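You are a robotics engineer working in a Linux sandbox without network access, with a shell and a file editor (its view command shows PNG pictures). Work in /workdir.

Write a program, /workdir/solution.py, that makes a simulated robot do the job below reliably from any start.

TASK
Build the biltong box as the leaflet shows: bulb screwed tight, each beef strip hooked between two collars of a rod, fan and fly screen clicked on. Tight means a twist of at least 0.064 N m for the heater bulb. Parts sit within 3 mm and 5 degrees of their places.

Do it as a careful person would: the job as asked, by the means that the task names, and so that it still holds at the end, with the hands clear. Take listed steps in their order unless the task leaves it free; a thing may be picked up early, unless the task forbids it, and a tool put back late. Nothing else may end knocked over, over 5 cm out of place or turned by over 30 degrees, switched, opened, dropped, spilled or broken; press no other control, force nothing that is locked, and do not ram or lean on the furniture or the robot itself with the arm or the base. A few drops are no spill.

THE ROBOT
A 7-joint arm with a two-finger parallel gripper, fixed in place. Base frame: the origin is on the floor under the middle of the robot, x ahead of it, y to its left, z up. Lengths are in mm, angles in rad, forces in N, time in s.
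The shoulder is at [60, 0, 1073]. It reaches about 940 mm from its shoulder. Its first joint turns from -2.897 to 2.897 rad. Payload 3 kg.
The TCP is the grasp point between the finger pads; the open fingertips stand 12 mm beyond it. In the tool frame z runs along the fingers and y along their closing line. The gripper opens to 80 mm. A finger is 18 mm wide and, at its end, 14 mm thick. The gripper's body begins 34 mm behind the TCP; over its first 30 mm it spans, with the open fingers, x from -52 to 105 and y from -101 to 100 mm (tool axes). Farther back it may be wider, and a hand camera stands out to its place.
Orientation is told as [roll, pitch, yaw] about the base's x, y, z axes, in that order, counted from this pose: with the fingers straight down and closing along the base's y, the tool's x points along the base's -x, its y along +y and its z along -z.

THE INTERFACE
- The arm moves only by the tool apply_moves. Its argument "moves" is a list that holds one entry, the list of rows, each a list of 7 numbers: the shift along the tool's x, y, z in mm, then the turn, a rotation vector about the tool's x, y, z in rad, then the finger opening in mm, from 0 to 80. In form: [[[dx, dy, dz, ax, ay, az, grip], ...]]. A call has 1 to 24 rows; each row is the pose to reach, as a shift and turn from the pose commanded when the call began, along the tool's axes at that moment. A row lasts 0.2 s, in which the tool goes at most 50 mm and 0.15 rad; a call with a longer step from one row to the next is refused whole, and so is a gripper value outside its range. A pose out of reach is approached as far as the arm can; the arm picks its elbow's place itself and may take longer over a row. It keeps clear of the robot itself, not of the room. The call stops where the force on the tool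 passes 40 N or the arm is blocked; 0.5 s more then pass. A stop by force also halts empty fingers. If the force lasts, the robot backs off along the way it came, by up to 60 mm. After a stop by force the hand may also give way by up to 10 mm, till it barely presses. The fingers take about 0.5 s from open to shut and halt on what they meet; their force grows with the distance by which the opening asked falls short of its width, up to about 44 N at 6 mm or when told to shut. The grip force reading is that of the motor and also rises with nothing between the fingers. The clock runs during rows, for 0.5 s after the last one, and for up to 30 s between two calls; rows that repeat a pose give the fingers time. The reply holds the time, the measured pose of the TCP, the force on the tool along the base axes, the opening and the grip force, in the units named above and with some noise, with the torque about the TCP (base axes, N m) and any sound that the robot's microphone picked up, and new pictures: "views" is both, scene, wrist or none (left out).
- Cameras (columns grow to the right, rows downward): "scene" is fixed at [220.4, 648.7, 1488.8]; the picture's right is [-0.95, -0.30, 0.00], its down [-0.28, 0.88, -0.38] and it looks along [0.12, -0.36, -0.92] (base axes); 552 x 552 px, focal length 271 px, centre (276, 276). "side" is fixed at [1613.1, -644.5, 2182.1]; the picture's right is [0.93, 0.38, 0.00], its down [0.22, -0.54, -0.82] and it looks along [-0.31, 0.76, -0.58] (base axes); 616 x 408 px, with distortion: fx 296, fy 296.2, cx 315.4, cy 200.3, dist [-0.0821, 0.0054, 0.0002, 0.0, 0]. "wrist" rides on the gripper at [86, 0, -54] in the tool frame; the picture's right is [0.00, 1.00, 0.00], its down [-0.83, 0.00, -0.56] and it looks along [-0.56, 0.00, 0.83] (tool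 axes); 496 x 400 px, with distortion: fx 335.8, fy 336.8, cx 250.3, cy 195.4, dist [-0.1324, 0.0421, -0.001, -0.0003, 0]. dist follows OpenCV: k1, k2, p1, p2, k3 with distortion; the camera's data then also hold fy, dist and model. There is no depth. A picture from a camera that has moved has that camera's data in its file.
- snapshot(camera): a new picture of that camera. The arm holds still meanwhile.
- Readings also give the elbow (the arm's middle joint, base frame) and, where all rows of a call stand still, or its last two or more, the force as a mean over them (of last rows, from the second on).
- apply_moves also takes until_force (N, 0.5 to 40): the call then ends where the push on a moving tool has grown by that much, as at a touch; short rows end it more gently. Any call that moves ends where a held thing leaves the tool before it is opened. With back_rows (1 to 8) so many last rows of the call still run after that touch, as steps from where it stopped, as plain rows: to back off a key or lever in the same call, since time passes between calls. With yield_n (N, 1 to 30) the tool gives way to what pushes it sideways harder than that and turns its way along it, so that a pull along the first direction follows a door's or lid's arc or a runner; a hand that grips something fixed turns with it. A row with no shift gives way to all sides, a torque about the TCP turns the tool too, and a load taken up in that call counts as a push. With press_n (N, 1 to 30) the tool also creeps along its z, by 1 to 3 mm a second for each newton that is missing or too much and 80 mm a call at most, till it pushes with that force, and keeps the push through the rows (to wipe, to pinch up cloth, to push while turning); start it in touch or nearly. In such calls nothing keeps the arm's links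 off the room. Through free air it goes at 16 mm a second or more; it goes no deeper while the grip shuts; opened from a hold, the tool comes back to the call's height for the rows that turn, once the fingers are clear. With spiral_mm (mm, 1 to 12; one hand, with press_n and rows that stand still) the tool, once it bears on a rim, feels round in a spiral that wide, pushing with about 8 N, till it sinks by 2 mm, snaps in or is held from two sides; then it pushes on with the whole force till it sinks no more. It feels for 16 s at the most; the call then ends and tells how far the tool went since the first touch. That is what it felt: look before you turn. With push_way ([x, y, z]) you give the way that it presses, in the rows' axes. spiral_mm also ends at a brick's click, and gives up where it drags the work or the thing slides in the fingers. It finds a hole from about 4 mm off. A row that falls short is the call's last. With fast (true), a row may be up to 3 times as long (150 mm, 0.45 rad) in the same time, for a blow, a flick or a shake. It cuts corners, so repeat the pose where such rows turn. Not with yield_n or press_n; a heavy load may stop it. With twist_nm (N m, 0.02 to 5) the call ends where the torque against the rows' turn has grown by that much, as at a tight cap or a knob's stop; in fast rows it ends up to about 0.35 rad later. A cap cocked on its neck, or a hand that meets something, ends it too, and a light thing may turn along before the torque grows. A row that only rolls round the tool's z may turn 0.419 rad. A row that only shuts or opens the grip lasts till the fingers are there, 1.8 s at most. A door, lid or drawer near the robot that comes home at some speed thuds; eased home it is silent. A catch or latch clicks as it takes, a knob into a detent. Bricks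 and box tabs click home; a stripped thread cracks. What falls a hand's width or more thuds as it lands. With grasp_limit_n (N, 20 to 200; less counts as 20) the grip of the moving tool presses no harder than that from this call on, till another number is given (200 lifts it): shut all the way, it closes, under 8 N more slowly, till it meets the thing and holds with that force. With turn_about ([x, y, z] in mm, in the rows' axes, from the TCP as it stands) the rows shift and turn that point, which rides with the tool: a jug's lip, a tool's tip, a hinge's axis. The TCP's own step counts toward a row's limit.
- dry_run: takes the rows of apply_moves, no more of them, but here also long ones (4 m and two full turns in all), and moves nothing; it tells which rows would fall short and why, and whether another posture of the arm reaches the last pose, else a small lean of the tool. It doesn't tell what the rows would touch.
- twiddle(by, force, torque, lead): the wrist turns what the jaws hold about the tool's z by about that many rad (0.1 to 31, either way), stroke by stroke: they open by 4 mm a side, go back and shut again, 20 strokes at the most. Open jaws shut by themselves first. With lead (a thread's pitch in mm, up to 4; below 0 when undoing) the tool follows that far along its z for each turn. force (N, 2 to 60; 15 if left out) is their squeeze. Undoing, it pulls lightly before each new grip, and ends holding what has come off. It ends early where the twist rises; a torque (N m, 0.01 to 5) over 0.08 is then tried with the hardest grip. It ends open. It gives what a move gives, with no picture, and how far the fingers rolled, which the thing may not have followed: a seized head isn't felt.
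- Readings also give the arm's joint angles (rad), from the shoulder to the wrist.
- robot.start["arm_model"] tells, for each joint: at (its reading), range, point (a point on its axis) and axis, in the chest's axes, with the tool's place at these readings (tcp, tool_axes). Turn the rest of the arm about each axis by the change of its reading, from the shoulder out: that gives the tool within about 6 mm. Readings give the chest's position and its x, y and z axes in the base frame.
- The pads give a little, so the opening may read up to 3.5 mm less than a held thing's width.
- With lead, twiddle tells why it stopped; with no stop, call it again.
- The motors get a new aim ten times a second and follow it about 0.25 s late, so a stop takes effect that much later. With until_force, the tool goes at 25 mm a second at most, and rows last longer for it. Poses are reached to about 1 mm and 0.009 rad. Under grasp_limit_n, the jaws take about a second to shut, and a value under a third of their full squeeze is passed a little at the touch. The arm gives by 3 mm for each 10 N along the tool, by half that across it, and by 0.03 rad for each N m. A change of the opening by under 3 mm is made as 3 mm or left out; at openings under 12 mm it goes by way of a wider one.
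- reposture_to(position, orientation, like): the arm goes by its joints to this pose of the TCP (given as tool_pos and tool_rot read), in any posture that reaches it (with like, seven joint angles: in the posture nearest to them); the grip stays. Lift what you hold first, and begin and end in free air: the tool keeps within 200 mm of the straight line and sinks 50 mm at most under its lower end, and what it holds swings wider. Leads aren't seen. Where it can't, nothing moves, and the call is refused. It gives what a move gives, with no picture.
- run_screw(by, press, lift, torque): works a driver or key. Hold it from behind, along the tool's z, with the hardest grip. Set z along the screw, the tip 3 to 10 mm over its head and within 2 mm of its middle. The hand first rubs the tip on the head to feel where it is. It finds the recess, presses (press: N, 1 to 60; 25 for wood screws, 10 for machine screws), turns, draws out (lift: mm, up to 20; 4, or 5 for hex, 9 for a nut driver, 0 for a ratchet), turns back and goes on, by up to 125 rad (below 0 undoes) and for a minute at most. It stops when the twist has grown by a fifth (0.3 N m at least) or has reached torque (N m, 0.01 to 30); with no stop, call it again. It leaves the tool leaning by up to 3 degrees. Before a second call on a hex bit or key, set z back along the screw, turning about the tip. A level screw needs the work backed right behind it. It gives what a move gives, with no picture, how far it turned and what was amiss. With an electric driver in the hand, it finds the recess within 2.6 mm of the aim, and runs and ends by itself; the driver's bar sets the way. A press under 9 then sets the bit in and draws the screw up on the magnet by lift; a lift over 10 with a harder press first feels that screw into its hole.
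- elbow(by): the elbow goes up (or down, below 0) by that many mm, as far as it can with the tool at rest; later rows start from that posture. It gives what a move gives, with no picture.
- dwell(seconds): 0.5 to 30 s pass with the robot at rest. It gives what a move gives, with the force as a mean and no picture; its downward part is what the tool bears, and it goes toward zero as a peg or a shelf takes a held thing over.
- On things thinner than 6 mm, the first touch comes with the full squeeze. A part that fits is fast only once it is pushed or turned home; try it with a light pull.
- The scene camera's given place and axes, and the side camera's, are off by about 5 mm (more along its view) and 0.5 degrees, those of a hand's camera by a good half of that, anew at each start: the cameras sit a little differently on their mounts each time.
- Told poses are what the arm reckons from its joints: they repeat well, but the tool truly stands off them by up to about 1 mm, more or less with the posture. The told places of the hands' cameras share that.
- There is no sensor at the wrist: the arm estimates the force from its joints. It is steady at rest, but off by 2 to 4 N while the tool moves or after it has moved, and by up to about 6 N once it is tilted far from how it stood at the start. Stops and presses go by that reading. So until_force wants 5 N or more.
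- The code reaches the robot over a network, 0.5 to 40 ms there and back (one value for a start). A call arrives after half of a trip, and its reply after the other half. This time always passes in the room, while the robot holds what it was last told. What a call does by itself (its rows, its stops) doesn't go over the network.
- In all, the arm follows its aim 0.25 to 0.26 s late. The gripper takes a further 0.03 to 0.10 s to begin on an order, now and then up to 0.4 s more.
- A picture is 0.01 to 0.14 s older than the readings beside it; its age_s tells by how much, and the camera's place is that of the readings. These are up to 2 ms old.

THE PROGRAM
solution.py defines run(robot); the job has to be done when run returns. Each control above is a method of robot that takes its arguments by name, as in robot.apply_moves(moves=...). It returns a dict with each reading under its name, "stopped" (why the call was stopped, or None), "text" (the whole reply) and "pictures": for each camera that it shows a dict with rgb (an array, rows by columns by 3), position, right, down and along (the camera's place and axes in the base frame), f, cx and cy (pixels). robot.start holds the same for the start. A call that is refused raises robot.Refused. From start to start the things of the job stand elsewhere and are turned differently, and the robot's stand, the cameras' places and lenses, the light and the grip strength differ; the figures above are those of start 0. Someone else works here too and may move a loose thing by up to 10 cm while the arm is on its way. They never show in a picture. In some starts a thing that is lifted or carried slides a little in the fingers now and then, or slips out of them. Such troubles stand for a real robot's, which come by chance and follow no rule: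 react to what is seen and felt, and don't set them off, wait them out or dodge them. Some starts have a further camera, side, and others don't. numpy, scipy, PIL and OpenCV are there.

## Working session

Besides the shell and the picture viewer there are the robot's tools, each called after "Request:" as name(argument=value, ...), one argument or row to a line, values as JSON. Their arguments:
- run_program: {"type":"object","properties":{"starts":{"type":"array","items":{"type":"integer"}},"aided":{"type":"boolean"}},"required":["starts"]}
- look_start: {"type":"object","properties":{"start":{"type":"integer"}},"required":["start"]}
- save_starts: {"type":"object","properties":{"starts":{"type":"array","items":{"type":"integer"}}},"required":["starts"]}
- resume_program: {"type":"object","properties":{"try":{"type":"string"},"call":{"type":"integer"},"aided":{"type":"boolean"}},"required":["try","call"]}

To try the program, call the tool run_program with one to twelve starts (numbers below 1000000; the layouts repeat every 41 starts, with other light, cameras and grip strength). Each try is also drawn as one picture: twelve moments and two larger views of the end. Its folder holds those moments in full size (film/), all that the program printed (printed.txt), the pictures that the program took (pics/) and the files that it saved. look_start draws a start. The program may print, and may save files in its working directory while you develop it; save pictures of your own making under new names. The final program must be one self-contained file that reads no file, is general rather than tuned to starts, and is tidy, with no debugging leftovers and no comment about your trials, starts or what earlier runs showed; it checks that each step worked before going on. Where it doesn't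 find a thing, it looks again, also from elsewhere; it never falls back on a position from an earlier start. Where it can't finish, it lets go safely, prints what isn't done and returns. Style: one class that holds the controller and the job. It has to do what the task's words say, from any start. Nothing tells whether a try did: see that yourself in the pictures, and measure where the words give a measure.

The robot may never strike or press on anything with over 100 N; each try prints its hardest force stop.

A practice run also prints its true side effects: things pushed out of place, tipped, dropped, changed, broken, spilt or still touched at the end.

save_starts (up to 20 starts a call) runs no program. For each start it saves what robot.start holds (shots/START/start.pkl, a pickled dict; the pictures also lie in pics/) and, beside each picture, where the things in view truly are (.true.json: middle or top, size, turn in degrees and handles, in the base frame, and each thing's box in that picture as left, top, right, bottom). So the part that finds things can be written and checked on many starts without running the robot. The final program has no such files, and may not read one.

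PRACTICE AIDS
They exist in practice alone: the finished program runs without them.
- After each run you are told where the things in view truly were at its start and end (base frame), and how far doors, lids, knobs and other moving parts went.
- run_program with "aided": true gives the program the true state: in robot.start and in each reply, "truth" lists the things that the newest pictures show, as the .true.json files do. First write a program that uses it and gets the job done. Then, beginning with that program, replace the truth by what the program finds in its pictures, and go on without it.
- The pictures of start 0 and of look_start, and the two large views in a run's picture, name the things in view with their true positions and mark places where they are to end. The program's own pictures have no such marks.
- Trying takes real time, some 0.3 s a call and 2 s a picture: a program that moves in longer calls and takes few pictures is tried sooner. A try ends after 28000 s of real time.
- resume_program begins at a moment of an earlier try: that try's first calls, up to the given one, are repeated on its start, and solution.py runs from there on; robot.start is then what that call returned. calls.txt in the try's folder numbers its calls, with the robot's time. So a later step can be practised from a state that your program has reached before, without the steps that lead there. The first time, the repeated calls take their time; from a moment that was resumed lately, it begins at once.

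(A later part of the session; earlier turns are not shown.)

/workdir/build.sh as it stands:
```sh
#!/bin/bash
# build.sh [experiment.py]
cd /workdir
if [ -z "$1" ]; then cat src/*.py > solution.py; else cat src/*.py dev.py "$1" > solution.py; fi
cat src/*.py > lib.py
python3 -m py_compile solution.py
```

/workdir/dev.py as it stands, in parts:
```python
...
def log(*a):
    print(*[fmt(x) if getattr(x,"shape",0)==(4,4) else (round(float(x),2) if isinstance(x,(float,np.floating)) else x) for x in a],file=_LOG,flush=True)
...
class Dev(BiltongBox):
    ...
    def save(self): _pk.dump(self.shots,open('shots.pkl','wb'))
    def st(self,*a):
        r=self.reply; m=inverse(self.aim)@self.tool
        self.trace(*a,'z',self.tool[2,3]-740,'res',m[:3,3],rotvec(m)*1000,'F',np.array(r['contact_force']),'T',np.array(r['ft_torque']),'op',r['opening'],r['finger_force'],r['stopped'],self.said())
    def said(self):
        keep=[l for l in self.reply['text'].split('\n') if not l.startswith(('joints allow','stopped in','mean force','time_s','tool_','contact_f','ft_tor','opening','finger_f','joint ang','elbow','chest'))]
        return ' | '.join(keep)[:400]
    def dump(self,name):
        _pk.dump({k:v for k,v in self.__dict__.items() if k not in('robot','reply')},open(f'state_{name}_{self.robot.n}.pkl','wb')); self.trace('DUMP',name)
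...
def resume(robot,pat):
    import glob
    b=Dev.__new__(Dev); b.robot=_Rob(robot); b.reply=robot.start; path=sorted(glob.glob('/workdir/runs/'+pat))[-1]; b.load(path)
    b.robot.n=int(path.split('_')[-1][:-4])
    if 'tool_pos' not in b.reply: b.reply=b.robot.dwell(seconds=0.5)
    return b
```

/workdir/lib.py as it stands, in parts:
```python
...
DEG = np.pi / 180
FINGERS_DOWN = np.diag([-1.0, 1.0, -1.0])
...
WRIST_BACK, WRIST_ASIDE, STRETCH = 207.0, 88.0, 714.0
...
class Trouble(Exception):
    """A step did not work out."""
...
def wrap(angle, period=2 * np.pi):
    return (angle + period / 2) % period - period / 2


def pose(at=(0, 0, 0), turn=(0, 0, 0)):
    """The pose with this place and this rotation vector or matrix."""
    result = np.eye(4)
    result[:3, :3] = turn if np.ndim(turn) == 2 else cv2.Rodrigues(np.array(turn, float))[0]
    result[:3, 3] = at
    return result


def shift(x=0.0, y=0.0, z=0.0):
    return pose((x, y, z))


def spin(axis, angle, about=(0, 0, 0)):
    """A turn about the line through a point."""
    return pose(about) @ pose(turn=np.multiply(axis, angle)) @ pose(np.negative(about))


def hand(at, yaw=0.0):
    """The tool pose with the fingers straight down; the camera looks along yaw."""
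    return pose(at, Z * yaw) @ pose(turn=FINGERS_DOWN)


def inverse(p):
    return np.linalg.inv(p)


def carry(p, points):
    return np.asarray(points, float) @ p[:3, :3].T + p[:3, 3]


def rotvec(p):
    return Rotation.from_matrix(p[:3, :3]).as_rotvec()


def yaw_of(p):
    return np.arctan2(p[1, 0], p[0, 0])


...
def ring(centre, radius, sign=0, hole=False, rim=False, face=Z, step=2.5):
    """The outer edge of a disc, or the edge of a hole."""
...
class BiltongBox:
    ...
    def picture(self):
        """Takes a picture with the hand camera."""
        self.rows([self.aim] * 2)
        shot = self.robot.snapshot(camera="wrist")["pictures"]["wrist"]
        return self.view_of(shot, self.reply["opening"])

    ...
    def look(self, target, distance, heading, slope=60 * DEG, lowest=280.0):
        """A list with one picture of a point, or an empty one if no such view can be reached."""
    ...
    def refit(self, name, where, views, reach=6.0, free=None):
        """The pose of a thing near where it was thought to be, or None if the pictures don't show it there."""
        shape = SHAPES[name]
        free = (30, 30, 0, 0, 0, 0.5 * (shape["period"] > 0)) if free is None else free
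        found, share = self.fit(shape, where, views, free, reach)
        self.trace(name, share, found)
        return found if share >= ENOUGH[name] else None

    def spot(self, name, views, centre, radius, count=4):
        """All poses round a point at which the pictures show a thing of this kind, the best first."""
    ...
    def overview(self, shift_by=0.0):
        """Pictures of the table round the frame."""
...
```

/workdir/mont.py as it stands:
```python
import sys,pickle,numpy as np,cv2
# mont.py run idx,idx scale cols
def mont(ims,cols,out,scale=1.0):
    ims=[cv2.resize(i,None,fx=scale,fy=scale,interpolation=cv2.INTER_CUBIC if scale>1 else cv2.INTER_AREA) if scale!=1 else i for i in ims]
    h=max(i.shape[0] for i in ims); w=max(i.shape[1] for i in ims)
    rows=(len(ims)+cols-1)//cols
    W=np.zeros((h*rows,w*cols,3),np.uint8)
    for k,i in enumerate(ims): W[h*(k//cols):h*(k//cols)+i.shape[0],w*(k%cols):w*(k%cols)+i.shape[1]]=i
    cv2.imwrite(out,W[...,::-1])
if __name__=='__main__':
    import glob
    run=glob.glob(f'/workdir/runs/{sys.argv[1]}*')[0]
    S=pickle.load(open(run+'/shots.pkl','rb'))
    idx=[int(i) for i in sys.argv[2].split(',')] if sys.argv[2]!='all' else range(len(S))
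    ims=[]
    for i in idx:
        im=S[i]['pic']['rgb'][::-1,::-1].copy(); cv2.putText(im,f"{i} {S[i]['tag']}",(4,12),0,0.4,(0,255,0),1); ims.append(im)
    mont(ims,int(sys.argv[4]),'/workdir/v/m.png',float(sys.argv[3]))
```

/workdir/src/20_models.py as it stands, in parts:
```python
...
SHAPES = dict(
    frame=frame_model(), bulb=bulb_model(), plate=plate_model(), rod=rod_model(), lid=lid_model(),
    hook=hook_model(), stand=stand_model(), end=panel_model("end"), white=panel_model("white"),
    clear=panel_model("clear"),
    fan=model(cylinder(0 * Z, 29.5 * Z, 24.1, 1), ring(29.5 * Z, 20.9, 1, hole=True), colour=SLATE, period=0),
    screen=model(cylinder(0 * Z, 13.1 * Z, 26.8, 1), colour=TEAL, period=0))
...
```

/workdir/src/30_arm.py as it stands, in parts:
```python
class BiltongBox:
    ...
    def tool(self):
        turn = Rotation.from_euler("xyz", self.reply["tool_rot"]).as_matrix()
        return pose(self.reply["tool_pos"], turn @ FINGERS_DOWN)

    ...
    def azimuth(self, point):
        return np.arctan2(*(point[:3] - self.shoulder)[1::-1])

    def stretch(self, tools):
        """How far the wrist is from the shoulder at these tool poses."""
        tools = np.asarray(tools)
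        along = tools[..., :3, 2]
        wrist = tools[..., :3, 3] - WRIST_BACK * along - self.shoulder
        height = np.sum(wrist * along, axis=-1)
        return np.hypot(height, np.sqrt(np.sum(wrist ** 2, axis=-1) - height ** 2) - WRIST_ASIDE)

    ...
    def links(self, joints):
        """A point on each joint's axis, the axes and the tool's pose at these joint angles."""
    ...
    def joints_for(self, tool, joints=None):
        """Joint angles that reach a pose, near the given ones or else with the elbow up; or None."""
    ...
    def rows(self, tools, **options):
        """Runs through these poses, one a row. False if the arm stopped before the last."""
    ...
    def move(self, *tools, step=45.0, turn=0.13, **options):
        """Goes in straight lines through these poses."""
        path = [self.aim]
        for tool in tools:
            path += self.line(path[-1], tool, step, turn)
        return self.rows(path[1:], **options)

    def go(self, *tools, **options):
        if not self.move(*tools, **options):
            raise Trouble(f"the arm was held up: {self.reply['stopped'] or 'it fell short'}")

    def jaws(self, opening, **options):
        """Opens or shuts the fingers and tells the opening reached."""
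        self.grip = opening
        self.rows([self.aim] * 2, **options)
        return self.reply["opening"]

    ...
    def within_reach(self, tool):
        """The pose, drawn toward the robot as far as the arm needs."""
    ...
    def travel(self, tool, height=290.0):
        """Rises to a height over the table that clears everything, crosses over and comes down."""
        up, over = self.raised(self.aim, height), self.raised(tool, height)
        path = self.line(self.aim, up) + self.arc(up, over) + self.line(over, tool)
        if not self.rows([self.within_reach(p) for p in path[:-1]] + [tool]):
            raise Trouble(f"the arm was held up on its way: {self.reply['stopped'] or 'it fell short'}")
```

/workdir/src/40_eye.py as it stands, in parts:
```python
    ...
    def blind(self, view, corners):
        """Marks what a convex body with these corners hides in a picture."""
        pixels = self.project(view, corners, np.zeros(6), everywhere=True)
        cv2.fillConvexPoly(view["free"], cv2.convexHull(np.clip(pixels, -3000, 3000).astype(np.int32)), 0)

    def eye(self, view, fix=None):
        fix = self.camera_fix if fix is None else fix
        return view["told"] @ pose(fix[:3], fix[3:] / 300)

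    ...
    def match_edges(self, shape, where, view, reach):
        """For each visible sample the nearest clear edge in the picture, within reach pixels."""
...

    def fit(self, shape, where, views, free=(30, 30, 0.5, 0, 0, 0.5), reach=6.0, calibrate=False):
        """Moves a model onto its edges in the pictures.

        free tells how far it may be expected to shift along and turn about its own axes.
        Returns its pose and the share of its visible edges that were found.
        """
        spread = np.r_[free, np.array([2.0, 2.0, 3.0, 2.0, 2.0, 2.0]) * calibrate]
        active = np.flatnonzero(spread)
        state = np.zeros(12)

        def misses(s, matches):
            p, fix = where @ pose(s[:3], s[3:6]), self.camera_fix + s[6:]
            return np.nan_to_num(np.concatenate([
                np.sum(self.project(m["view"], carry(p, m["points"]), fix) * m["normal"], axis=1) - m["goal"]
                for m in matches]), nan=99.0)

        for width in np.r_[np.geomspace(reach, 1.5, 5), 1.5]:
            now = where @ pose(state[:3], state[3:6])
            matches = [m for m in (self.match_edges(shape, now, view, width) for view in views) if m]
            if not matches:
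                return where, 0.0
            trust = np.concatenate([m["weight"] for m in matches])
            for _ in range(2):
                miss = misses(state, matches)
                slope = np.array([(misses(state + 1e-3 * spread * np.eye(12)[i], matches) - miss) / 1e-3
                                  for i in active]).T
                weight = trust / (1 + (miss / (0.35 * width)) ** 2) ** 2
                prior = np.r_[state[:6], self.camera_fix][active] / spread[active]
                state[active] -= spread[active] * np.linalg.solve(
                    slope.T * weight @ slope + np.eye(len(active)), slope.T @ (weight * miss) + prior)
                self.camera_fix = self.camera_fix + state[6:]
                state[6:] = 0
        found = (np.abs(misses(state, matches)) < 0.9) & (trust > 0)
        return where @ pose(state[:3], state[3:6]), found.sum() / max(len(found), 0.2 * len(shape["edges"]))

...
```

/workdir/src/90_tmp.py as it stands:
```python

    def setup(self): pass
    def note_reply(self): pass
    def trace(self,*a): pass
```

View /workdir/v/m.png

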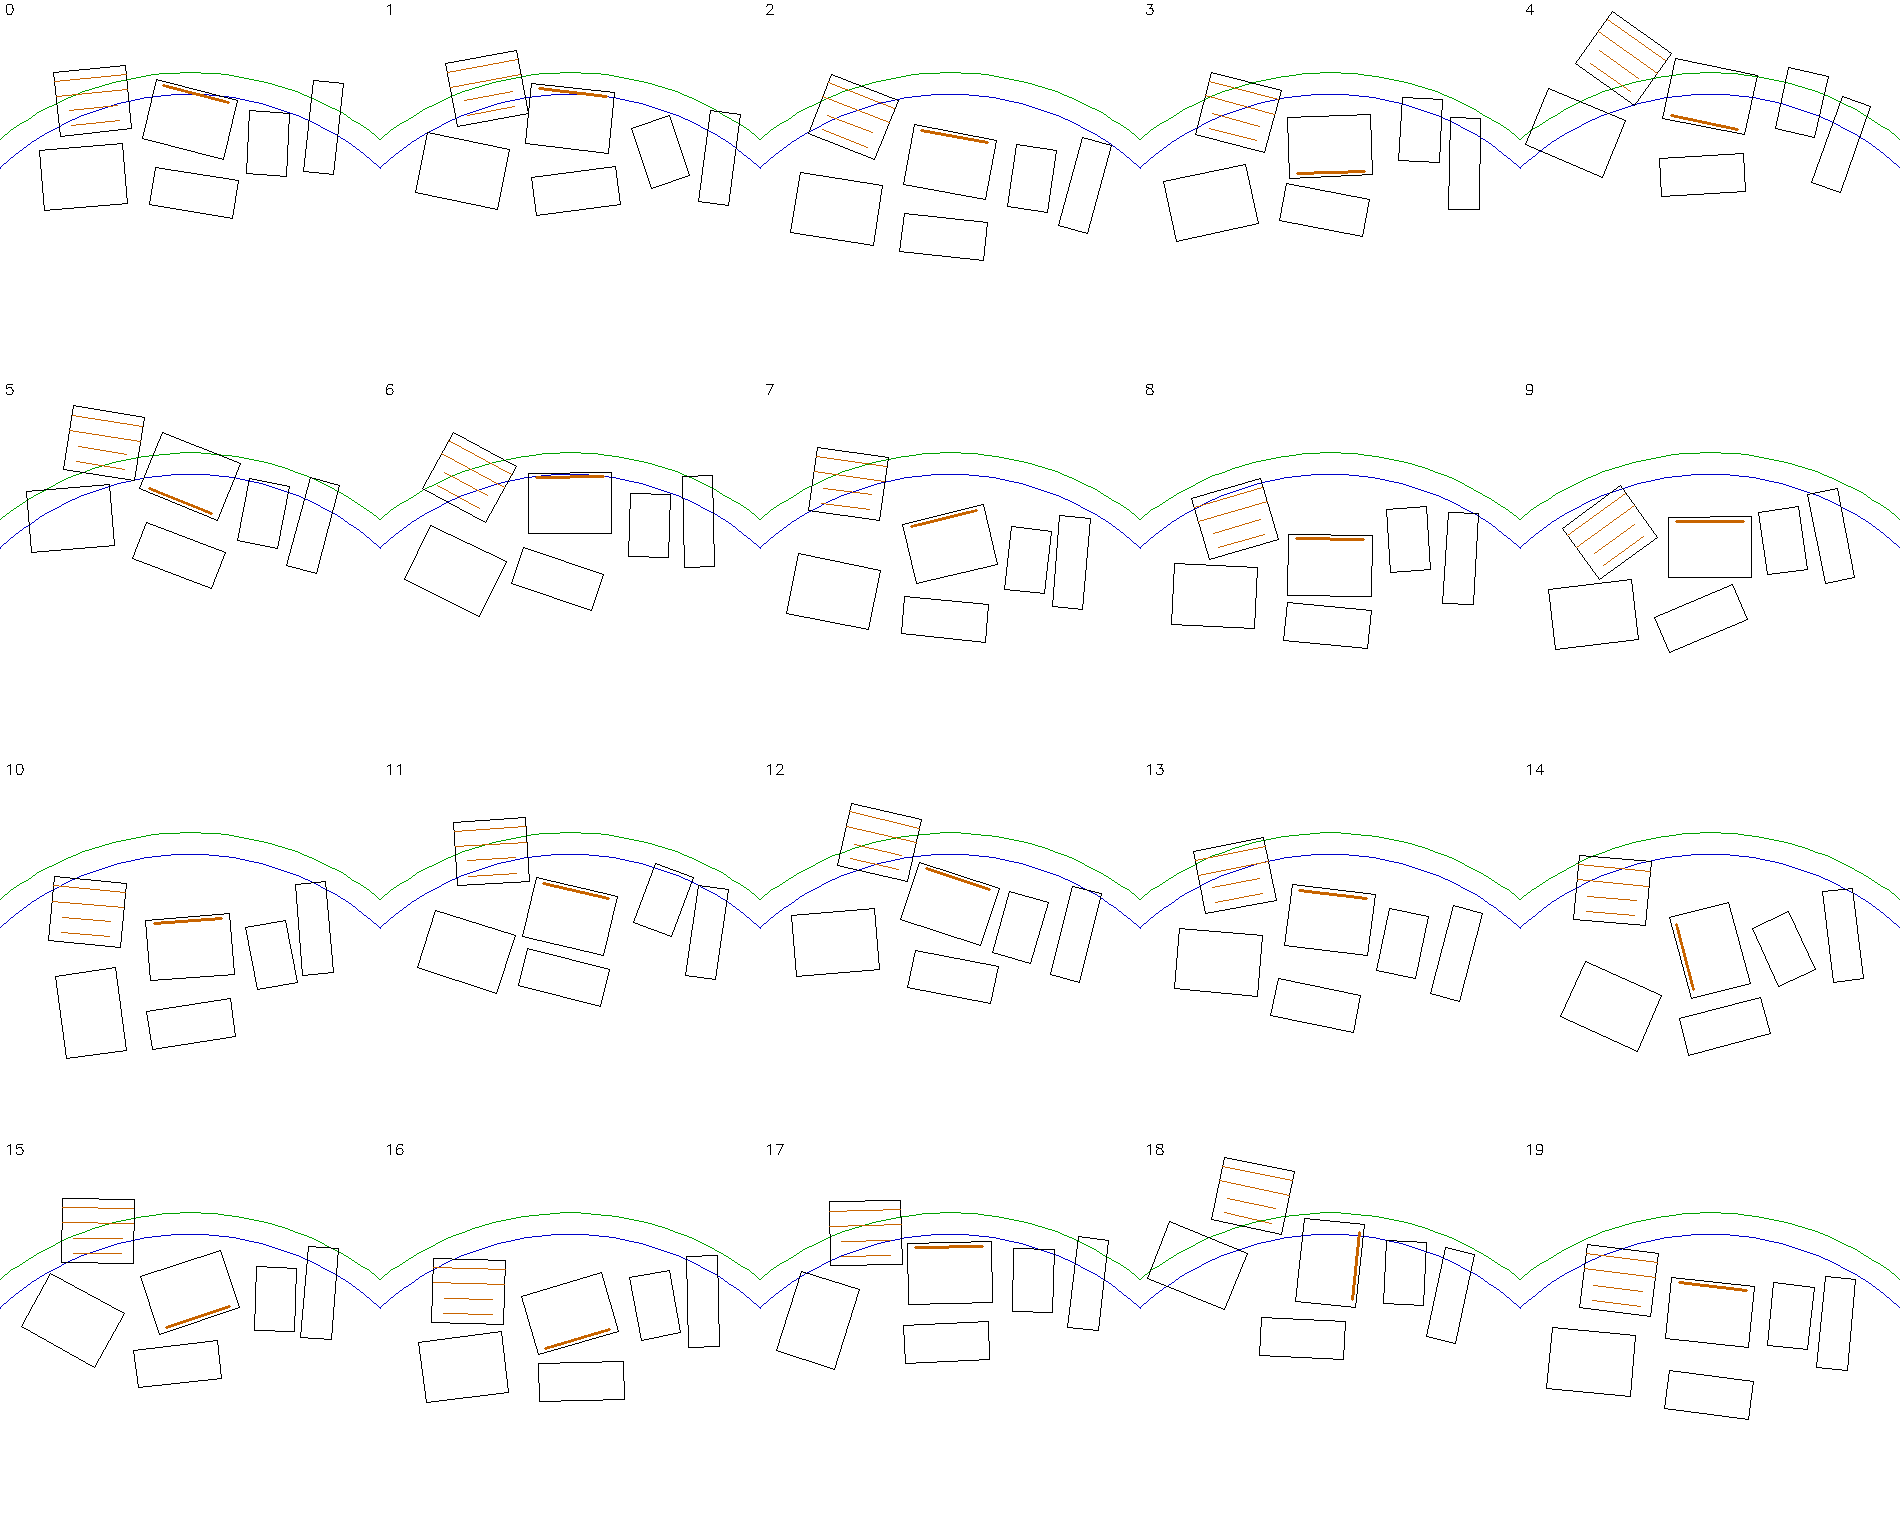

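```bash
cd /workdir && cat >> src/20_models.py <<'EOF'

# The room that things take up, as boxes (low corner, high corner) in their own frames.
BULK = dict(
    frame=[((-110, -83, 0), (110, 80, 24)), *SHAPES["frame"]["solids"]],
    rack=[((-71, -85, 0), (71, 85, 42)), ((-65, -67, 0), (65, 20, 212)), ((-95, 13, 0), (95, 67, 212))],
    stand=[((-120, -40, 0), (120, 40, 12)), ((-120, -13, 0), (120, 13, 148))],
    cradle=[((-111, -50, 0), (111, 50, 25))], holder=[((-22, -22, 0), (22, 22, 17))],
    bulb=[((-13, -13, 0), (13, 13, 48))], plate=[((-83, -53, 0), (83, 53, 3)), ((-4, -21, 0), (4, 21, 19))],
    lid=[((-110, -80, 0), (110, 80, 18)), ((-28, -28, 0), (28, 28, 28))],
    fan=[((-24, -24, 0), (24, 24, 30))], screen=[((-27, -27, 0), (27, 27, 13))])


def skin(low, high, step=14.0):
    """Points all over the surface of a box."""
    axes = [np.linspace(a, b, int((b - a) / step) + 2) for a, b in zip(low, high)]
    grid = np.stack(np.meshgrid(*axes), axis=-1).reshape(-1, 3)
    return grid[np.any((grid == low) | (grid == high), axis=1)]


# The hand without its fingers in the tool frame, and the wrist's housing with its axis along z.
HAND = np.vstack([skin((-20, -102, -64), (20, 102, -34)), skin((-32, -102, -126), (32, 102, -64)),
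                  skin((-53, -35, -160), (-32, 35, -58)), skin((32, -46, -160), (46, 46, -90)),
                  skin((46, -46, -100), (108, 46, -44)), skin((46, -30, -160), (90, 30, -100))])
HOUSING = np.vstack([ring(along * Z, 50 if along < 120 else 38, step=14)[:, :3] for along in range(-56, 131, 15)])
EOF
cat > src/45_room.py <<'EOF'

    # ------------------------------------------------------------------ keeping clear

    def gap(self, points, without=()):
        """How near these points come to the things on the table."""
        least = np.inf
        for name, where in self.place.items():
            if name not in without and name in self.bulk:
                local = carry(inverse(where), points)
                for low, high in self.bulk[name]:
                    beyond = np.maximum(low - local, local - high)
                    apart = np.linalg.norm(np.maximum(beyond, 0), axis=1) + np.minimum(beyond.max(axis=1), 0)
                    least = min(least, apart.min())
        return least

    def clearance(self, tool, opening, without=(), joints=None):
        """How far the hand and the wrist stay from other things at a pose; -100 if it is out of reach."""
        joints = self.joints_for(tool, joints) if self.stretch(tool) <= STRETCH else None
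        if joints is None:
            return -100.0
        points, axes, _ = self.links(joints)
        housing = carry(pose(points[5], np.c_[axes[4], np.cross(axes[5], axes[4]), axes[5]]), HOUSING)
        forearm = [point - back * axes[4] for point in housing[::3] if (point - points[5]) @ axes[5] > 40
                   for back in (40, 80)]
        fingers = [(x, side * (opening / 2 + y), z) for x in (-10, 10) for side in (1, -1)
                   for y, z in ((0, 12), (14, 12), (16, -10), (28, -30))]
        hand_gap = self.gap(carry(tool, np.vstack([HAND, fingers])), without)
        return min(hand_gap, self.gap(np.vstack([housing, forearm])) - 8)

    def choose(self, name, where, options, opening):
        """Of the (cost, grasp) options the one that is cheap and leaves most room."""
        best, best_worth = None, -np.inf
        for cost, grasp in sorted(options, key=lambda option: option[0]):
            if 22 - cost <= best_worth:
                break
            twist = self.twist(where @ grasp)[0]
            room = self.clearance(where @ grasp, opening, (name, "cradle" if name == "rod" else None))
            worth = min(room, 22) - cost - 1.5 * abs(twist)
            if room > 1 and -1.9 < twist < 3.4 and worth > best_worth:
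                best, best_worth = grasp, worth
        if best is None:
            raise Trouble(f"there is no room to take hold of the {name}")
        self.trace("chose", name, best_worth, best)
        return best
EOF
cat > src/60_hand.py <<'EOF'

    # ------------------------------------------------------------------ taking and letting go

    def feel(self, tool, force=10.0, step=10.0):
        """Goes slowly to a pose. False if it touched something on the way."""
        return self.move(tool, step=step, until_force=force)

    def hover(self, tool, height):
        return self.within_reach(shift(z=height) @ tool)

    def search(self, name):
        """Looks for a thing round its last place, then all over the table."""
        last = self.place.pop(name, None)
        plans = [(0, 0), (0, 14)] if last is None else [(1, 0), (1, 50), (0, 0), (0, 14)]
        for nearby, turn in plans:
            centre = (last if nearby else self.place["frame"])[:3, 3]
            if nearby:
                views = self.look(centre, 420, self.azimuth(centre) + turn * DEG, 72 * DEG)
            else:
                views = self.overview(turn)
            found = self.spot(name, views, centre, 170 if nearby else 520)
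            if found:
                self.place[name] = found[0]
                return
        raise Trouble(f"the {name} was not found")

    def fetch(self, name, options, opening, width, squeeze=200):
        """Takes a thing off the table and keeps its pose in the tool frame as self.held."""
        for _ in range(6):
            if name not in self.place:
                self.search(name)
            where = self.place[name]
            grasp = self.choose(name, where, options, opening)
            self.grip = 80.0
            self.travel(self.hover(where @ grasp, 130))
            seen = self.refit(name, where, [self.picture()], 8)
            if seen is None:
                self.search(name)
                continue
            self.place[name] = seen
            if np.linalg.norm((seen - where)[:3, 3]) > 6:
                continue
            self.jaws(opening)
            if self.feel(seen @ grasp):
                self.jaws(0, grasp_limit_n=squeeze)
                if width - 4.5 < self.reply["opening"] < width + 1.5:
                    self.held = inverse(self.tool) @ self.place.pop(name)
                    self.go(self.hover(self.aim, 40), step=12)
                    return
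                self.jaws(opening)
            self.trace("missed", name, self.reply["opening"], self.reply["stopped"])
            options = [(cost + 12 * np.allclose(other, grasp), other) for cost, other in options]
            self.go(self.hover(self.aim, 130), step=25)
        raise Trouble(f"the {name} could not be picked up")
EOF
sed -i 's/    def setup(self): pass/    def setup(self): self.bulk=dict(BULK)/' src/90_tmp.py
cat > exp.py <<'EOF'
def run(robot):
    b=resume(robot,'009*/state_survey*'); b.aim=b.tool; b.setup()
    def facing(where,local):
        az=b.azimuth(where[:3,3]); return where@spin(Z,np.pi*(abs(wrap(yaw_of(where)+local-az))>np.pi/2))
    try:
        F=b.place['frame']; W=facing(b.place['white'],np.pi/2); b.place['rack']=W@shift(y=-60)
        b.fetch('plate',[(abs(t)*.4,spin(X,t*DEG,17.5*Z)@shift(z=abs(t)*.12)@hand(17.5*Z,y*DEG)) for y in(90,-90) for t in(0,8,-8,16,-16,24,-24)],22,6.5); b.st('up'); held=b.held
        G=min((F,F@spin(Z,np.pi)),key=lambda G:abs(b.twist(G@inverse(held))[0]))
        b.travel(G@shift(z=260)@inverse(held)); G=b.refit('frame',G,[b.picture()])
        b.go(G@shift(z=95)@inverse(held),step=25); b.st('in'); b.picture()
        b.move(G@shift(z=60)@inverse(held),step=3,until_force=7); b.st('touch',inverse(G)@b.tool@held); b.picture(); b.dump('plate')
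        b.jaws(30); b.go(shift(z=150)@b.aim); b.picture()
        for k,y in enumerate((-120,-80)):
            E=W@shift(y=y); b.grip=80
            g=hand(203*Z,0)
            vs=b.look(carry(E,150*Z),300,yaw_of(E)+90*DEG,55*DEG)
            b.travel(shift(z=80)@E@g); vs+=[b.picture()]
            E=b.refit('end',E,vs,free=(10,10,0,0.05,0,0.05),reach=8)
            b.jaws(14); b.go(shift(z=25)@E@g); b.move(E@g,step=5,until_force=8); b.st('down'); b.jaws(0); b.st('grip'); b.picture()
            held=inverse(b.tool)@E; log('held',held)
            b.go(E@shift(z=45)@g,step=10); b.st('up')
            Q=facing(G@shift(x=99*(1-2*k))@spin(Z,np.pi/2),0)
            h=pose((held[0,3],0,held[2,3]),FINGERS_DOWN)
            b.travel(Q@shift(z=232)@inverse(h),450); b.st('over'); G2=b.refit('frame',G,[b.picture()]); Q=G2@inverse(G)@Q; G=G2
            b.go(Q@shift(z=218)@inverse(h),step=5); b.st('over'); b.dump('panel')
            ok=b.move(Q@shift(z=195)@inverse(h),step=2,until_force=6); b.st('mouth',ok); b.picture()
            if not ok: break
            ok=b.move(Q@shift(z=5)@inverse(h),step=5,until_force=10); b.st('bottom',ok); b.picture()
            b.jaws(14); b.go(shift(z=60)@b.aim)
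    except Trouble as e: print('TROUBLE',e,b.reply['text'][:100],b.said())
    finally: b.save()
EOF
./build.sh exp.py
```

```text
(no output)
```

Request:
resume_program(
  try="runs/009_start9",
  call=37,
  aided=true,
)

```text
start 9: the program crashed; ended at 70 s after 12 calls; force stops 0; side effects: wj drip is still touched; picture: runs/017_start9/film.png
truly, at the start (base frame, mm): biltong box frame middle [490.0, 347.0, 852.0], turned -51.0 degrees; drip plate middle [626.0, 209.0, 749.0], turned 47.0 degrees; notched end panel middle [340.0, 519.0, 852.0], turned -15.0 degrees; notched end panel middle [350.0, 558.0, 852.0], turned -15.0 degrees; clear front panel middle [361.0, 596.0, 852.0], turned -15.0 degrees; white back panel middle [372.0, 635.0, 852.0], turned -15.0 degrees; hanging rod middle [313.0, 217.0, 758.0], turned -28.0 degrees; hanging rod middle [330.0, 248.0, 758.0], turned -28.0 degrees; hanging rod middle [347.0, 280.0, 758.0], turned -28.0 degrees; hooked beef strip middle [656.0, 48.0, 828.0], turned 50.0 degrees; hooked beef strip middle [679.0, 76.0, 828.0], turned 50.0 degrees; hooked beef strip middle [703.0, 104.0, 828.0], turned 50.0 degrees; hooked beef strip middle [727.0, 133.0, 828.0], turned 50.0 degrees; hooked beef strip middle [750.0, 161.0, 828.0], turned 50.0 degrees; hooked beef strip middle [774.0, 190.0, 828.0], turned 50.0 degrees; biltong box lid middle [161.0, 476.0, 754.0], turned -44.0 degrees
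truly, at the end (base frame, mm): biltong box frame middle [490.0, 347.0, 852.0], turned -51.0 degrees; drip plate middle [491.0, 347.0, 1011.0], turned 129.0 degrees; notched end panel middle [340.0, 519.0, 852.0], turned -15.0 degrees; notched end panel middle [350.0, 558.0, 852.0], turned -15.0 degrees; clear front panel middle [361.0, 596.0, 852.0], turned -15.0 degrees; white back panel middle [372.0, 635.0, 852.0], turned -15.0 degrees; hanging rod middle [313.0, 217.0, 758.0], turned -28.0 degrees; hanging rod middle [330.0, 248.0, 758.0], turned -28.0 degrees; hanging rod middle [347.0, 280.0, 758.0], turned -28.0 degrees; hooked beef strip middle [656.0, 48.0, 828.0], turned 50.0 degrees; hooked beef strip middle [679.0, 76.0, 828.0], turned 50.0 degrees; hooked beef strip middle [703.0, 104.0, 828.0], turned 50.0 degrees; hooked beef strip middle [727.0, 133.0, 828.0], turned 50.0 degrees; hooked beef strip middle [750.0, 161.0, 828.0], turned 50.0 degrees; hooked beef strip middle [774.0, 190.0, 828.0], turned 50.0 degrees; biltong box lid middle [161.0, 476.0, 754.0], turned -44.0 degrees
Traceback (most recent call last):
  File "solution.py", line 859, in run
    b.go(G@shift(z=95)@inverse(held),step=25); b.st('in'); b.picture()
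         ~^~~~~~~~~~~~
ValueError: matmul: Input operand 0 does not have enough dimensions (has 0, gufunc core with signature (n?,k),(k,m?)->(n?,m?) requires 1)
```

```bash
cd /workdir && ./L 1 220; python3 mont.py $(ls runs | tail -1) all 0.8 5
```

```text
/workdir/runs/017_start9
[37 p-1] chose plate -2.81 [ 0.   -0.53 19.35] yaw 90.00 z [0.0, 0.2756, -0.9613]
[41 p0] plate 1.0 [625.31 208.31 740.  ] yaw 47.10 z [0.0, 0.0, 1.0]
[45 p0] up z 61.6 res [-0.02 -0.13 -2.35] [ 3.66 -3.25  1.2 ] F [-0.6  0.7 -0.3] T [-0.14 -0.25 -0.08] op 7.7 30.9 None 
[49 p1] frame 0.34 [490.66 347.07 740.29] yaw 129.02 z [0.0, 0.0, 1.0]
```

View /workdir/v/m.png

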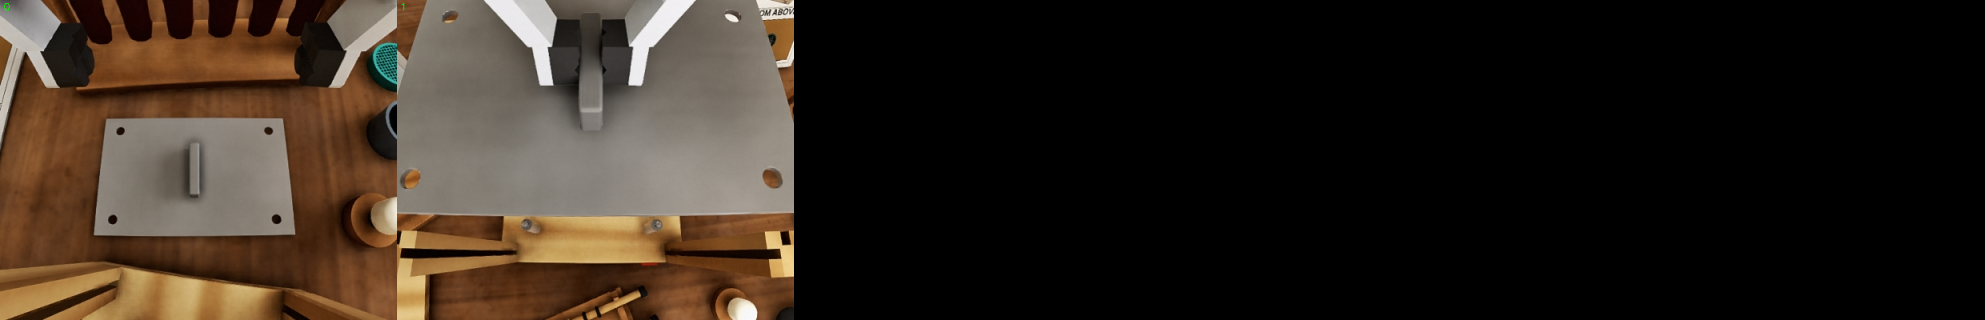

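```bash
cd /workdir && python3 - <<'EOF'
p='src/40_eye.py'; s=open(p).read()
s=s.replace('''reach=6.0, calibrate=False):''','''reach=6.0, calibrate=False, pivot=np.eye(4)):''')
s=s.replace("free tells how far it may be expected to shift along and turn about its own axes.","free tells how far it may be expected to shift along and turn about the axes of the pivot,\n        a frame of its own.")
s=s.replace('''        def misses(s, matches):
            p, fix = where @ pose(s[:3], s[3:6]), self.camera_fix + s[6:]
''','''        def posed(s):
            return where @ pivot @ pose(s[:3], s[3:6]) @ inverse(pivot)

        def misses(s, matches):
            p, fix = posed(s), self.camera_fix + s[6:]
''')
s=s.replace('''            now = where @ pose(state[:3], state[3:6])
            matches = [m for m in (self.match_edges(shape, now, view, width) for view in views) if m]''','''            matches = [m for m in (self.match_edges(shape, posed(state), view, width) for view in views) if m]''')
s=s.replace("return where @ pose(state[:3], state[3:6]), found.sum()","return posed(state), found.sum()")
open(p,'w').write(s)
EOF
cat >> src/60_hand.py <<'EOF'

    def glance(self, name, free=(3, 0.3, 3, 0.003, 0.05, 0.003)):
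        """Measures how a thing sits in the hand; gives the picture with that thing masked out."""
        view = self.picture()
        tool = view["tool"]
        found, share = self.fit(SHAPES[name], tool @ self.held, [view], free, 12, pivot=inverse(self.held))
        self.trace("held", name, share, inverse(self.held) @ inverse(tool) @ found)
        if share > 0.5:
            self.held = inverse(tool) @ found
        for low, high in self.bulk[name]:
            self.blind(view, carry(tool @ self.held, skin(np.subtract(low, 1.5), np.add(high, 1.5), 25)))
        return view
EOF
cat >> src/20_models.py <<'EOF'
BULK.update(end=[((-64.5, -2, 12), (64.5, 2, 212))], white=[((-94.5, -2, 12), (94.5, 2, 212))])
EOF
python3 - <<'EOF'
p='/workdir/exp.py'; s=open(p).read()
s=s.replace(",22,6.5)",",22,8)").replace("G=b.refit('frame',G,[b.picture()])\n        b.go(G@shift(z=95)","G=b.refit('frame',G,[b.glance('plate')]); held=b.held\n        b.go(G@shift(z=95)")
s=s.replace("b.place['rack']=W@shift(y=-60)","b.place['rack']=b.place.pop('white')@shift(y=0); b.place['rack']=W@shift(y=-60)")
s=s.replace("G2=b.refit('frame',G,[b.picture()]);","b.held=h; G2=b.refit('frame',G,[b.glance('end')]);")
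open(p,'w').write(s)
EOF
./build.sh exp.py
```

```text
(no output)
```

Request:
resume_program(
  try="runs/009_start9",
  call=37,
  aided=true,
)

```text
start 9: the program crashed; ended at 98 s after 38 calls; force stops 0; side effects: wj end0 is still touched; picture: runs/018_start9/film.png
truly, at the start (base frame, mm): biltong box frame middle [490.0, 347.0, 852.0], turned -51.0 degrees; drip plate middle [626.0, 209.0, 749.0], turned 47.0 degrees; notched end panel middle [340.0, 519.0, 852.0], turned -15.0 degrees; notched end panel middle [350.0, 558.0, 852.0], turned -15.0 degrees; clear front panel middle [361.0, 596.0, 852.0], turned -15.0 degrees; white back panel middle [372.0, 635.0, 852.0], turned -15.0 degrees; hanging rod middle [313.0, 217.0, 758.0], turned -28.0 degrees; hanging rod middle [330.0, 248.0, 758.0], turned -28.0 degrees; hanging rod middle [347.0, 280.0, 758.0], turned -28.0 degrees; hooked beef strip middle [656.0, 48.0, 828.0], turned 50.0 degrees; hooked beef strip middle [679.0, 76.0, 828.0], turned 50.0 degrees; hooked beef strip middle [703.0, 104.0, 828.0], turned 50.0 degrees; hooked beef strip middle [727.0, 133.0, 828.0], turned 50.0 degrees; hooked beef strip middle [750.0, 161.0, 828.0], turned 50.0 degrees; hooked beef strip middle [774.0, 190.0, 828.0], turned 50.0 degrees; biltong box lid middle [161.0, 476.0, 754.0], turned -44.0 degrees
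truly, at the end (base frame, mm): biltong box frame middle [491.0, 347.0, 852.0], turned -51.0 degrees; drip plate middle [492.0, 347.0, 823.0], turned 129.0 degrees; notched end panel middle [428.0, 425.0, 1084.0], turned 39.0 degrees; notched end panel middle [350.0, 558.0, 852.0], turned -15.0 degrees; clear front panel middle [361.0, 596.0, 852.0], turned -15.0 degrees; white back panel middle [372.0, 635.0, 852.0], turned -15.0 degrees; hanging rod middle [313.0, 217.0, 758.0], turned -28.0 degrees; hanging rod middle [330.0, 248.0, 758.0], turned -28.0 degrees; hanging rod middle [347.0, 280.0, 758.0], turned -28.0 degrees; hooked beef strip middle [656.0, 48.0, 828.0], turned 50.0 degrees; hooked beef strip middle [679.0, 76.0, 828.0], turned 50.0 degrees; hooked beef strip middle [703.0, 104.0, 828.0], turned 50.0 degrees; hooked beef strip middle [727.0, 133.0, 828.0], turned 50.0 degrees; hooked beef strip middle [750.0, 161.0, 828.0], turned 50.0 degrees; hooked beef strip middle [774.0, 190.0, 828.0], turned 50.0 degrees; biltong box lid middle [161.0, 476.0, 754.0], turned -44.0 degrees
Traceback (most recent call last):
  File "solution.py", line 889, in run
    b.travel(Q@shift(z=232)@inverse(h),450); b.st('over'); b.held=h; G2=b.refit('frame',G,[b.glance('end')]); Q=G2@inverse(G)@Q; G=G2
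                                                                                                                ~~^~~~~~~~~~~
ValueError: matmul: Input operand 0 does not have enough dimensions (has 0, gufunc core with signature (n?,k),(k,m?)->(n?,m?) requires 1)
```

```bash
cd /workdir && ./L 1 220; python3 mont.py $(ls runs | tail -1) all 0.8 5
```

```text
/workdir/runs/018_start9
[37 p-1] chose plate -2.81 [ 0.   -0.53 19.35] yaw 90.00 z [0.0, 0.2756, -0.9613]
[41 p0] plate 1.0 [625.24 208.41 740.  ] yaw 47.10 z [0.0, 0.0, 1.0]
[45 p0] up z 61.5 res [-0.16 -0.3  -2.29] [ 3.03 -3.26 -3.59] F [-0.6  1.1 -0.8] T [-0.2  -0.25 -0.1 ] op 7.7 30.8 None 
[49 p1] held plate 0.56 [ 0.26  0.48 -0.28] yaw 0.05 z [-0.0016, 0.0047, 1.0]
[49 p1] frame 0.56 [490.7  347.27 740.29] yaw 129.03 z [0.0, 0.0, 1.0]
[50 p1] in z 118.4 res [ 0.32 -1.16 -1.3 ] [ 6.08 -4.69  4.46] F [-4.3  2.   0.8] T [-0.4  -1.05  0.12] op 7.7 30.8 None 
[53 p2] touch [-1.11 -0.28 83.63] yaw -0.18 z [0.0051, 0.0047, 1.0] z 105.7 res [0. 0. 0.] [-0. -0.  0.] F [-1.7  0.6  0. ] T [ 0.   -0.29  0.02] op 7.7 30.9 stopped in row 6: the force on the tool changed by as much as 
[55 p3] DUMP plate
[65 p6] end 0.79 [339.81 519.8  740.  ] yaw -15.54 z [-0.0039, -0.0139, 0.9999]
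[68 p6] down z 203.1 res [-0.49 -0.37 -0.13] [ 7.4   5.05 -2.18] F [-2.   1.1  0.8] T [-0.32 -0.37  0.01] op 14.0 0.1 None 
[69 p6] grip z 203.2 res [-0.19 -0.03 -0.22] [ 2.4   5.02 -0.17] F [-2.1  2.   1.1] T [-0.17 -0.37 -0.05] op 4.0 30.7 None 
held [ -0.83   0.52 203.22] yaw -179.99 z [0.005, -0.0024, -1.0]
[72 p7] up z 248.1 res [-0.13 -0.65 -0.14] [ 7.4   5.05 -2.18] F [-0.9 -0.7 -0.4] T [-0.04 -0.23 -0.19] op 4.0 31.0 None 
[73 p7] over z 435.0 res [-1.09 -0.7   0.51] [-4.   5.   0.2] F [-1.2  0.2  0.1] T [-0.08 -0.2   0.07] op 4.0 31.0 None 
[75 p8] held end 0.21 [-1.91  0.28 -0.72] yaw -0.08 z [0.0001, -0.0006, 1.0]
[75 p8] frame 0.53 [490.89 347.05 740.29] yaw 128.81 z [0.0, 0.0, 1.0]
```

View /workdir/v/m.png

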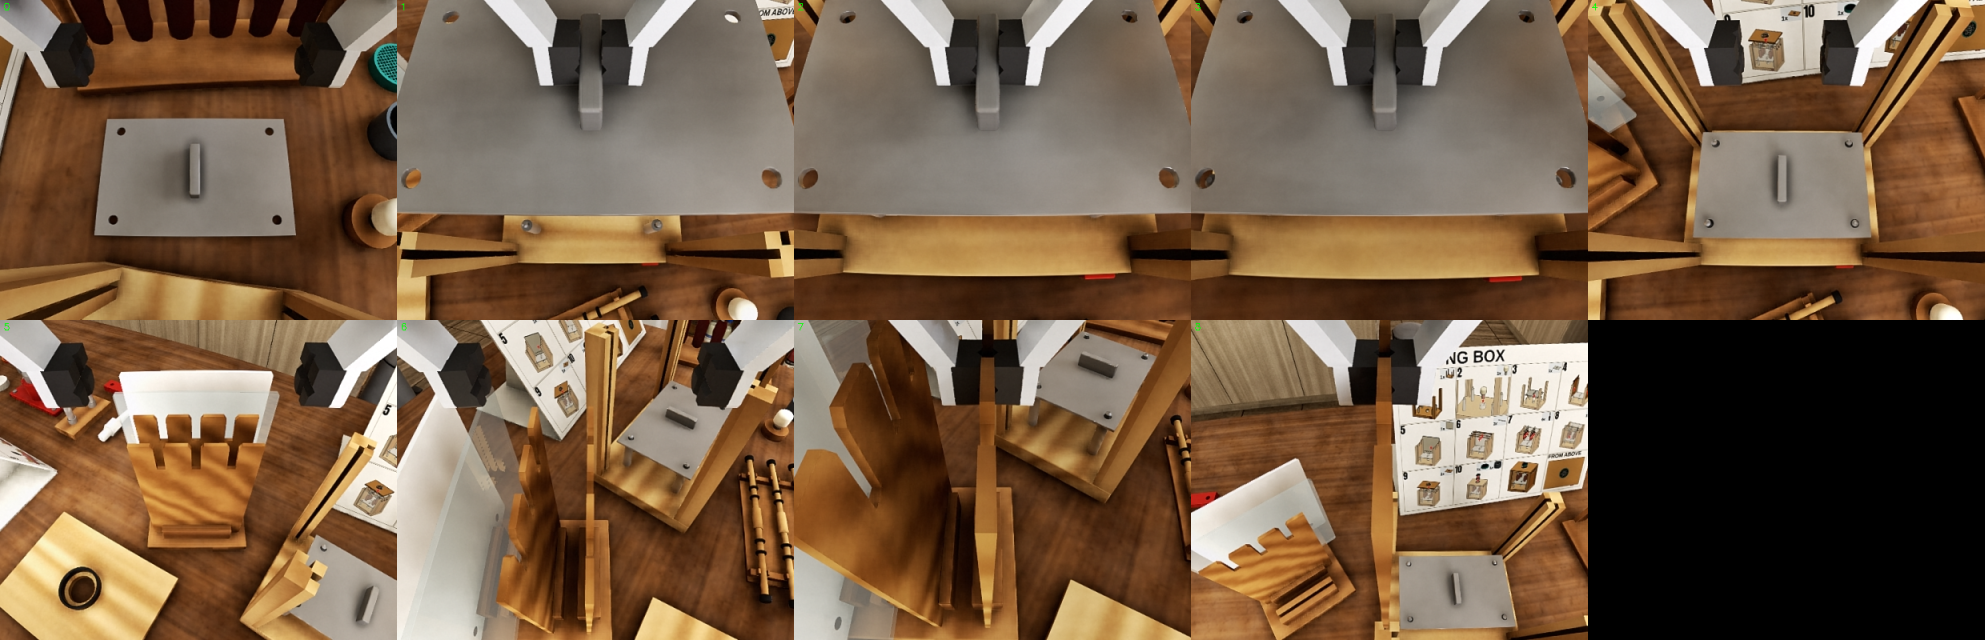

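```bash
cd /workdir && sed -i 's/SHAPES\[/self.shapes[/g' src/50_find.py src/60_hand.py && sed -i 's/self.bulk=dict(BULK)/self.bulk=dict(BULK); self.shapes=dict(SHAPES)/' src/90_tmp.py && cat >> src/60_hand.py <<'EOF'

    def built_in(self, low, high):
        """Notes that a box in the frame is now filled."""
        shape = self.shapes["frame"]
        self.shapes["frame"] = dict(shape, solids=np.vstack([shape["solids"], [(low, high)]]))
        self.bulk["frame"] = self.bulk["frame"] + [(low, high)]
EOF
cat > exp.py <<'EOF'
def run(robot):
    b=resume(robot,'018*/state_plate*'); b.aim=b.tool; b.setup(); b.robot.n=73
    try:
        b.built_in((-83,-53,24),(83,53,77))
        G=b.place['frame']@spin(Z,np.pi); Q=G@shift(x=99)@spin(Z,np.pi/2)
        h=pose((-0.83,0,203.2),FINGERS_DOWN); b.held=h
        if (inverse(b.tool)@Q@inverse(h))[0,0]<0: Q=Q@spin(Z,np.pi)
        over=Q@shift(z=232)@inverse(h)
        b.go(pose(carry(G,440*Z)+over[:3,0]*70,over[:3,:3]))
        G2=b.refit('frame',G,[b.glance('end')]); Q=G2@inverse(G)@Q; G=G2
        goal=Q@shift(z=215)
        def err(tag):
            m=inverse(goal)@b.tool@h; log(tag,'corners',carry(m,[(62,0,12),(-62,0,12)])[:,1],'x,z',(carry(m,12*Z)-12*Z)[[0,2]],'rot',rotvec(m)*1000)
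        for trial in range(4):
            b.go(goal@shift(x=[8,-8,0,5][trial],y=[5,0,-8,-5][trial],z=20)@inverse(h)); b.go(goal@inverse(h)); err('first')
            for k in range(5):
                b.aim=b.tool
                if trial<2: b.rows([goal@inverse(h)]*2)
                else: b.rows([goal@shift(z=3)@inverse(h)]+[goal@inverse(h)]*2)
                err(k)
        b.dump('panel')
        ok=b.move(Q@shift(z=195)@inverse(h),step=2,until_force=6); b.st('mouth',ok); b.picture()
        if ok:
            ok=b.move(Q@shift(z=5)@inverse(h),step=5,until_force=10); b.st('bottom',ok); b.picture()
    except Trouble as e: print('TROUBLE',e,b.reply['text'][:100],b.said())
    finally: b.save()
EOF
./build.sh exp.py
```

```text
(no output)
```

Request:
resume_program(
  try="runs/018_start9",
  call=73,
  aided=true,
)

```text
start 9: the program ran to its end; ended at 131 s after 34 calls; force stops 0; side effects: wj end0 is still touched; picture: runs/019_start9/film.png
truly, at the start (base frame, mm): biltong box frame middle [490.0, 347.0, 852.0], turned -51.0 degrees; drip plate middle [626.0, 209.0, 749.0], turned 47.0 degrees; notched end panel middle [340.0, 519.0, 852.0], turned -15.0 degrees; notched end panel middle [350.0, 558.0, 852.0], turned -15.0 degrees; clear front panel middle [361.0, 596.0, 852.0], turned -15.0 degrees; white back panel middle [372.0, 635.0, 852.0], turned -15.0 degrees; hanging rod middle [313.0, 217.0, 758.0], turned -28.0 degrees; hanging rod middle [330.0, 248.0, 758.0], turned -28.0 degrees; hanging rod middle [347.0, 280.0, 758.0], turned -28.0 degrees; hooked beef strip middle [656.0, 48.0, 828.0], turned 50.0 degrees; hooked beef strip middle [679.0, 76.0, 828.0], turned 50.0 degrees; hooked beef strip middle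 [703.0, 104.0, 828.0], turned 50.0 degrees; hooked beef strip middle [727.0, 133.0, 828.0], turned 50.0 degrees; hooked beef strip middle [750.0, 161.0, 828.0], turned 50.0 degrees; hooked beef strip middle [774.0, 190.0, 828.0], turned 50.0 degrees; biltong box lid middle [161.0, 476.0, 754.0], turned -44.0 degrees
truly, at the end (base frame, mm): biltong box frame middle [491.0, 347.0, 852.0], turned -51.0 degrees; drip plate middle [492.0, 347.0, 823.0], turned 129.0 degrees; notched end panel middle [428.0, 425.0, 1064.0], turned 39.0 degrees; notched end panel middle [350.0, 558.0, 852.0], turned -15.0 degrees; clear front panel middle [361.0, 596.0, 852.0], turned -15.0 degrees; white back panel middle [372.0, 635.0, 852.0], turned -15.0 degrees; hanging rod middle [313.0, 217.0, 758.0], turned -28.0 degrees; hanging rod middle [330.0, 248.0, 758.0], turned -28.0 degrees; hanging rod middle [347.0, 280.0, 758.0], turned -28.0 degrees; hooked beef strip middle [656.0, 48.0, 828.0], turned 50.0 degrees; hooked beef strip middle [679.0, 76.0, 828.0], turned 50.0 degrees; hooked beef strip middle [703.0, 104.0, 828.0], turned 50.0 degrees; hooked beef strip middle [727.0, 133.0, 828.0], turned 50.0 degrees; hooked beef strip middle [750.0, 161.0, 828.0], turned 50.0 degrees; hooked beef strip middle [774.0, 190.0, 828.0], turned 50.0 degrees; biltong box lid middle [161.0, 476.0, 754.0], turned -44.0 degrees
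```

```bash
cd /workdir && ./L 1 220; python3 mont.py $(ls runs | tail -1) all 1 3
```

```text
/workdir/runs/019_start9
[76 p0] held end 0.17 [-1.13  0.33 -0.35] yaw -0.07 z [-0.003, -0.0007, 1.0]
[76 p0] frame 0.9 [491.36 347.07 740.29] yaw 128.84 z [0.0, 0.0, 1.0]
first corners [-0.94 -1.44] x,z [ 0.05 -0.19] rot [-5.   -0.01  4.04]
0 corners [-1.02 -1.52] x,z [-0.01 -0.09] rot [-5.   -0.01  4.04]
1 corners [1.2  1.69] x,z [-0.44  0.11] rot [ 7.    1.99 -3.97]
2 corners [0.81 0.31] x,z [0.81 0.02] rot [ 2.01 -5.    4.04]
3 corners [-0.9  -0.41] x,z [-0.16  0.11] rot [-5.    0.01 -3.96]
4 corners [ 0.07 -0.56] x,z [-0.65  0.31] rot [-0.02  7.    5.04]
first corners [ 0.29 -0.21] x,z [-0.94  0.71] rot [-0.01  5.    4.04]
0 corners [-0.    0.49] x,z [ 1.35 -0.78] rot [ 1.99 -5.   -3.96]
1 corners [-0.36 -0.49] x,z [-1.13  0.21] rot [-0.    4.    1.04]
2 corners [0.43 0.3 ] x,z [-0.36  0.01] rot [-0.    4.    1.04]
3 corners [0.34 0.21] x,z [1.99 0.33] rot [  2.01 -11.     1.05]
4 corners [-0.11 -0.24] x,z [-0.42 -0.09] rot [-0.    2.    1.04]
first corners [0.42 0.05] x,z [-1.24  0.01] rot [-0.    2.    3.04]
0 corners [-0.82  0.17] x,z [0.05 0.01] rot [ 0.01  3.   -7.96]
1 corners [ 0.14 -0.24] x,z [-0.76 -0.59] rot [-0.    3.    3.04]
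2 corners [ 0.01 -0.36] x,z [-0.61  0.61] rot [-0.    3.    3.04]
3 corners [-0.78 -0.04] x,z [ 1.76 -0.28] rot [-5.01 -4.99 -5.98]
4 corners [-0.   -0.38] x,z [-0.75 -0.09] rot [-0.    3.    3.04]
first corners [-0.45 -0.83] x,z [-0.79  0.31] rot [-0.    2.    3.04]
0 corners [ 0.17 -0.21] x,z [-0.67 -0.39] rot [-0.01  4.    3.04]
1 corners [1.01 1.62] x,z [0.87 0.12] rot [ 3.98 -7.01 -4.95]
2 corners [-0.72 -1.34] x,z [0.15 0.31] rot [-3.99 -2.01  5.03]
3 corners [-0.44  0.06] x,z [-0.25 -0.29] rot [ 1.01  5.   -3.97]
4 corners [1.14 0.76] x,z [0.15 0.41] rot [ 3.   -2.    3.04]
[104 p0] DUMP panel
[105 p0] mouth False z 415.7 res [ 0. -0.  0.] [-0.  0. -0.] F [ 0.9 -0.5  0.6] T [ 0.19  0.07 -0.08] op 4.0 30.9 stopped in row 5: the force on the tool changed by as much as was asked; the commanded pose now lies on th
```

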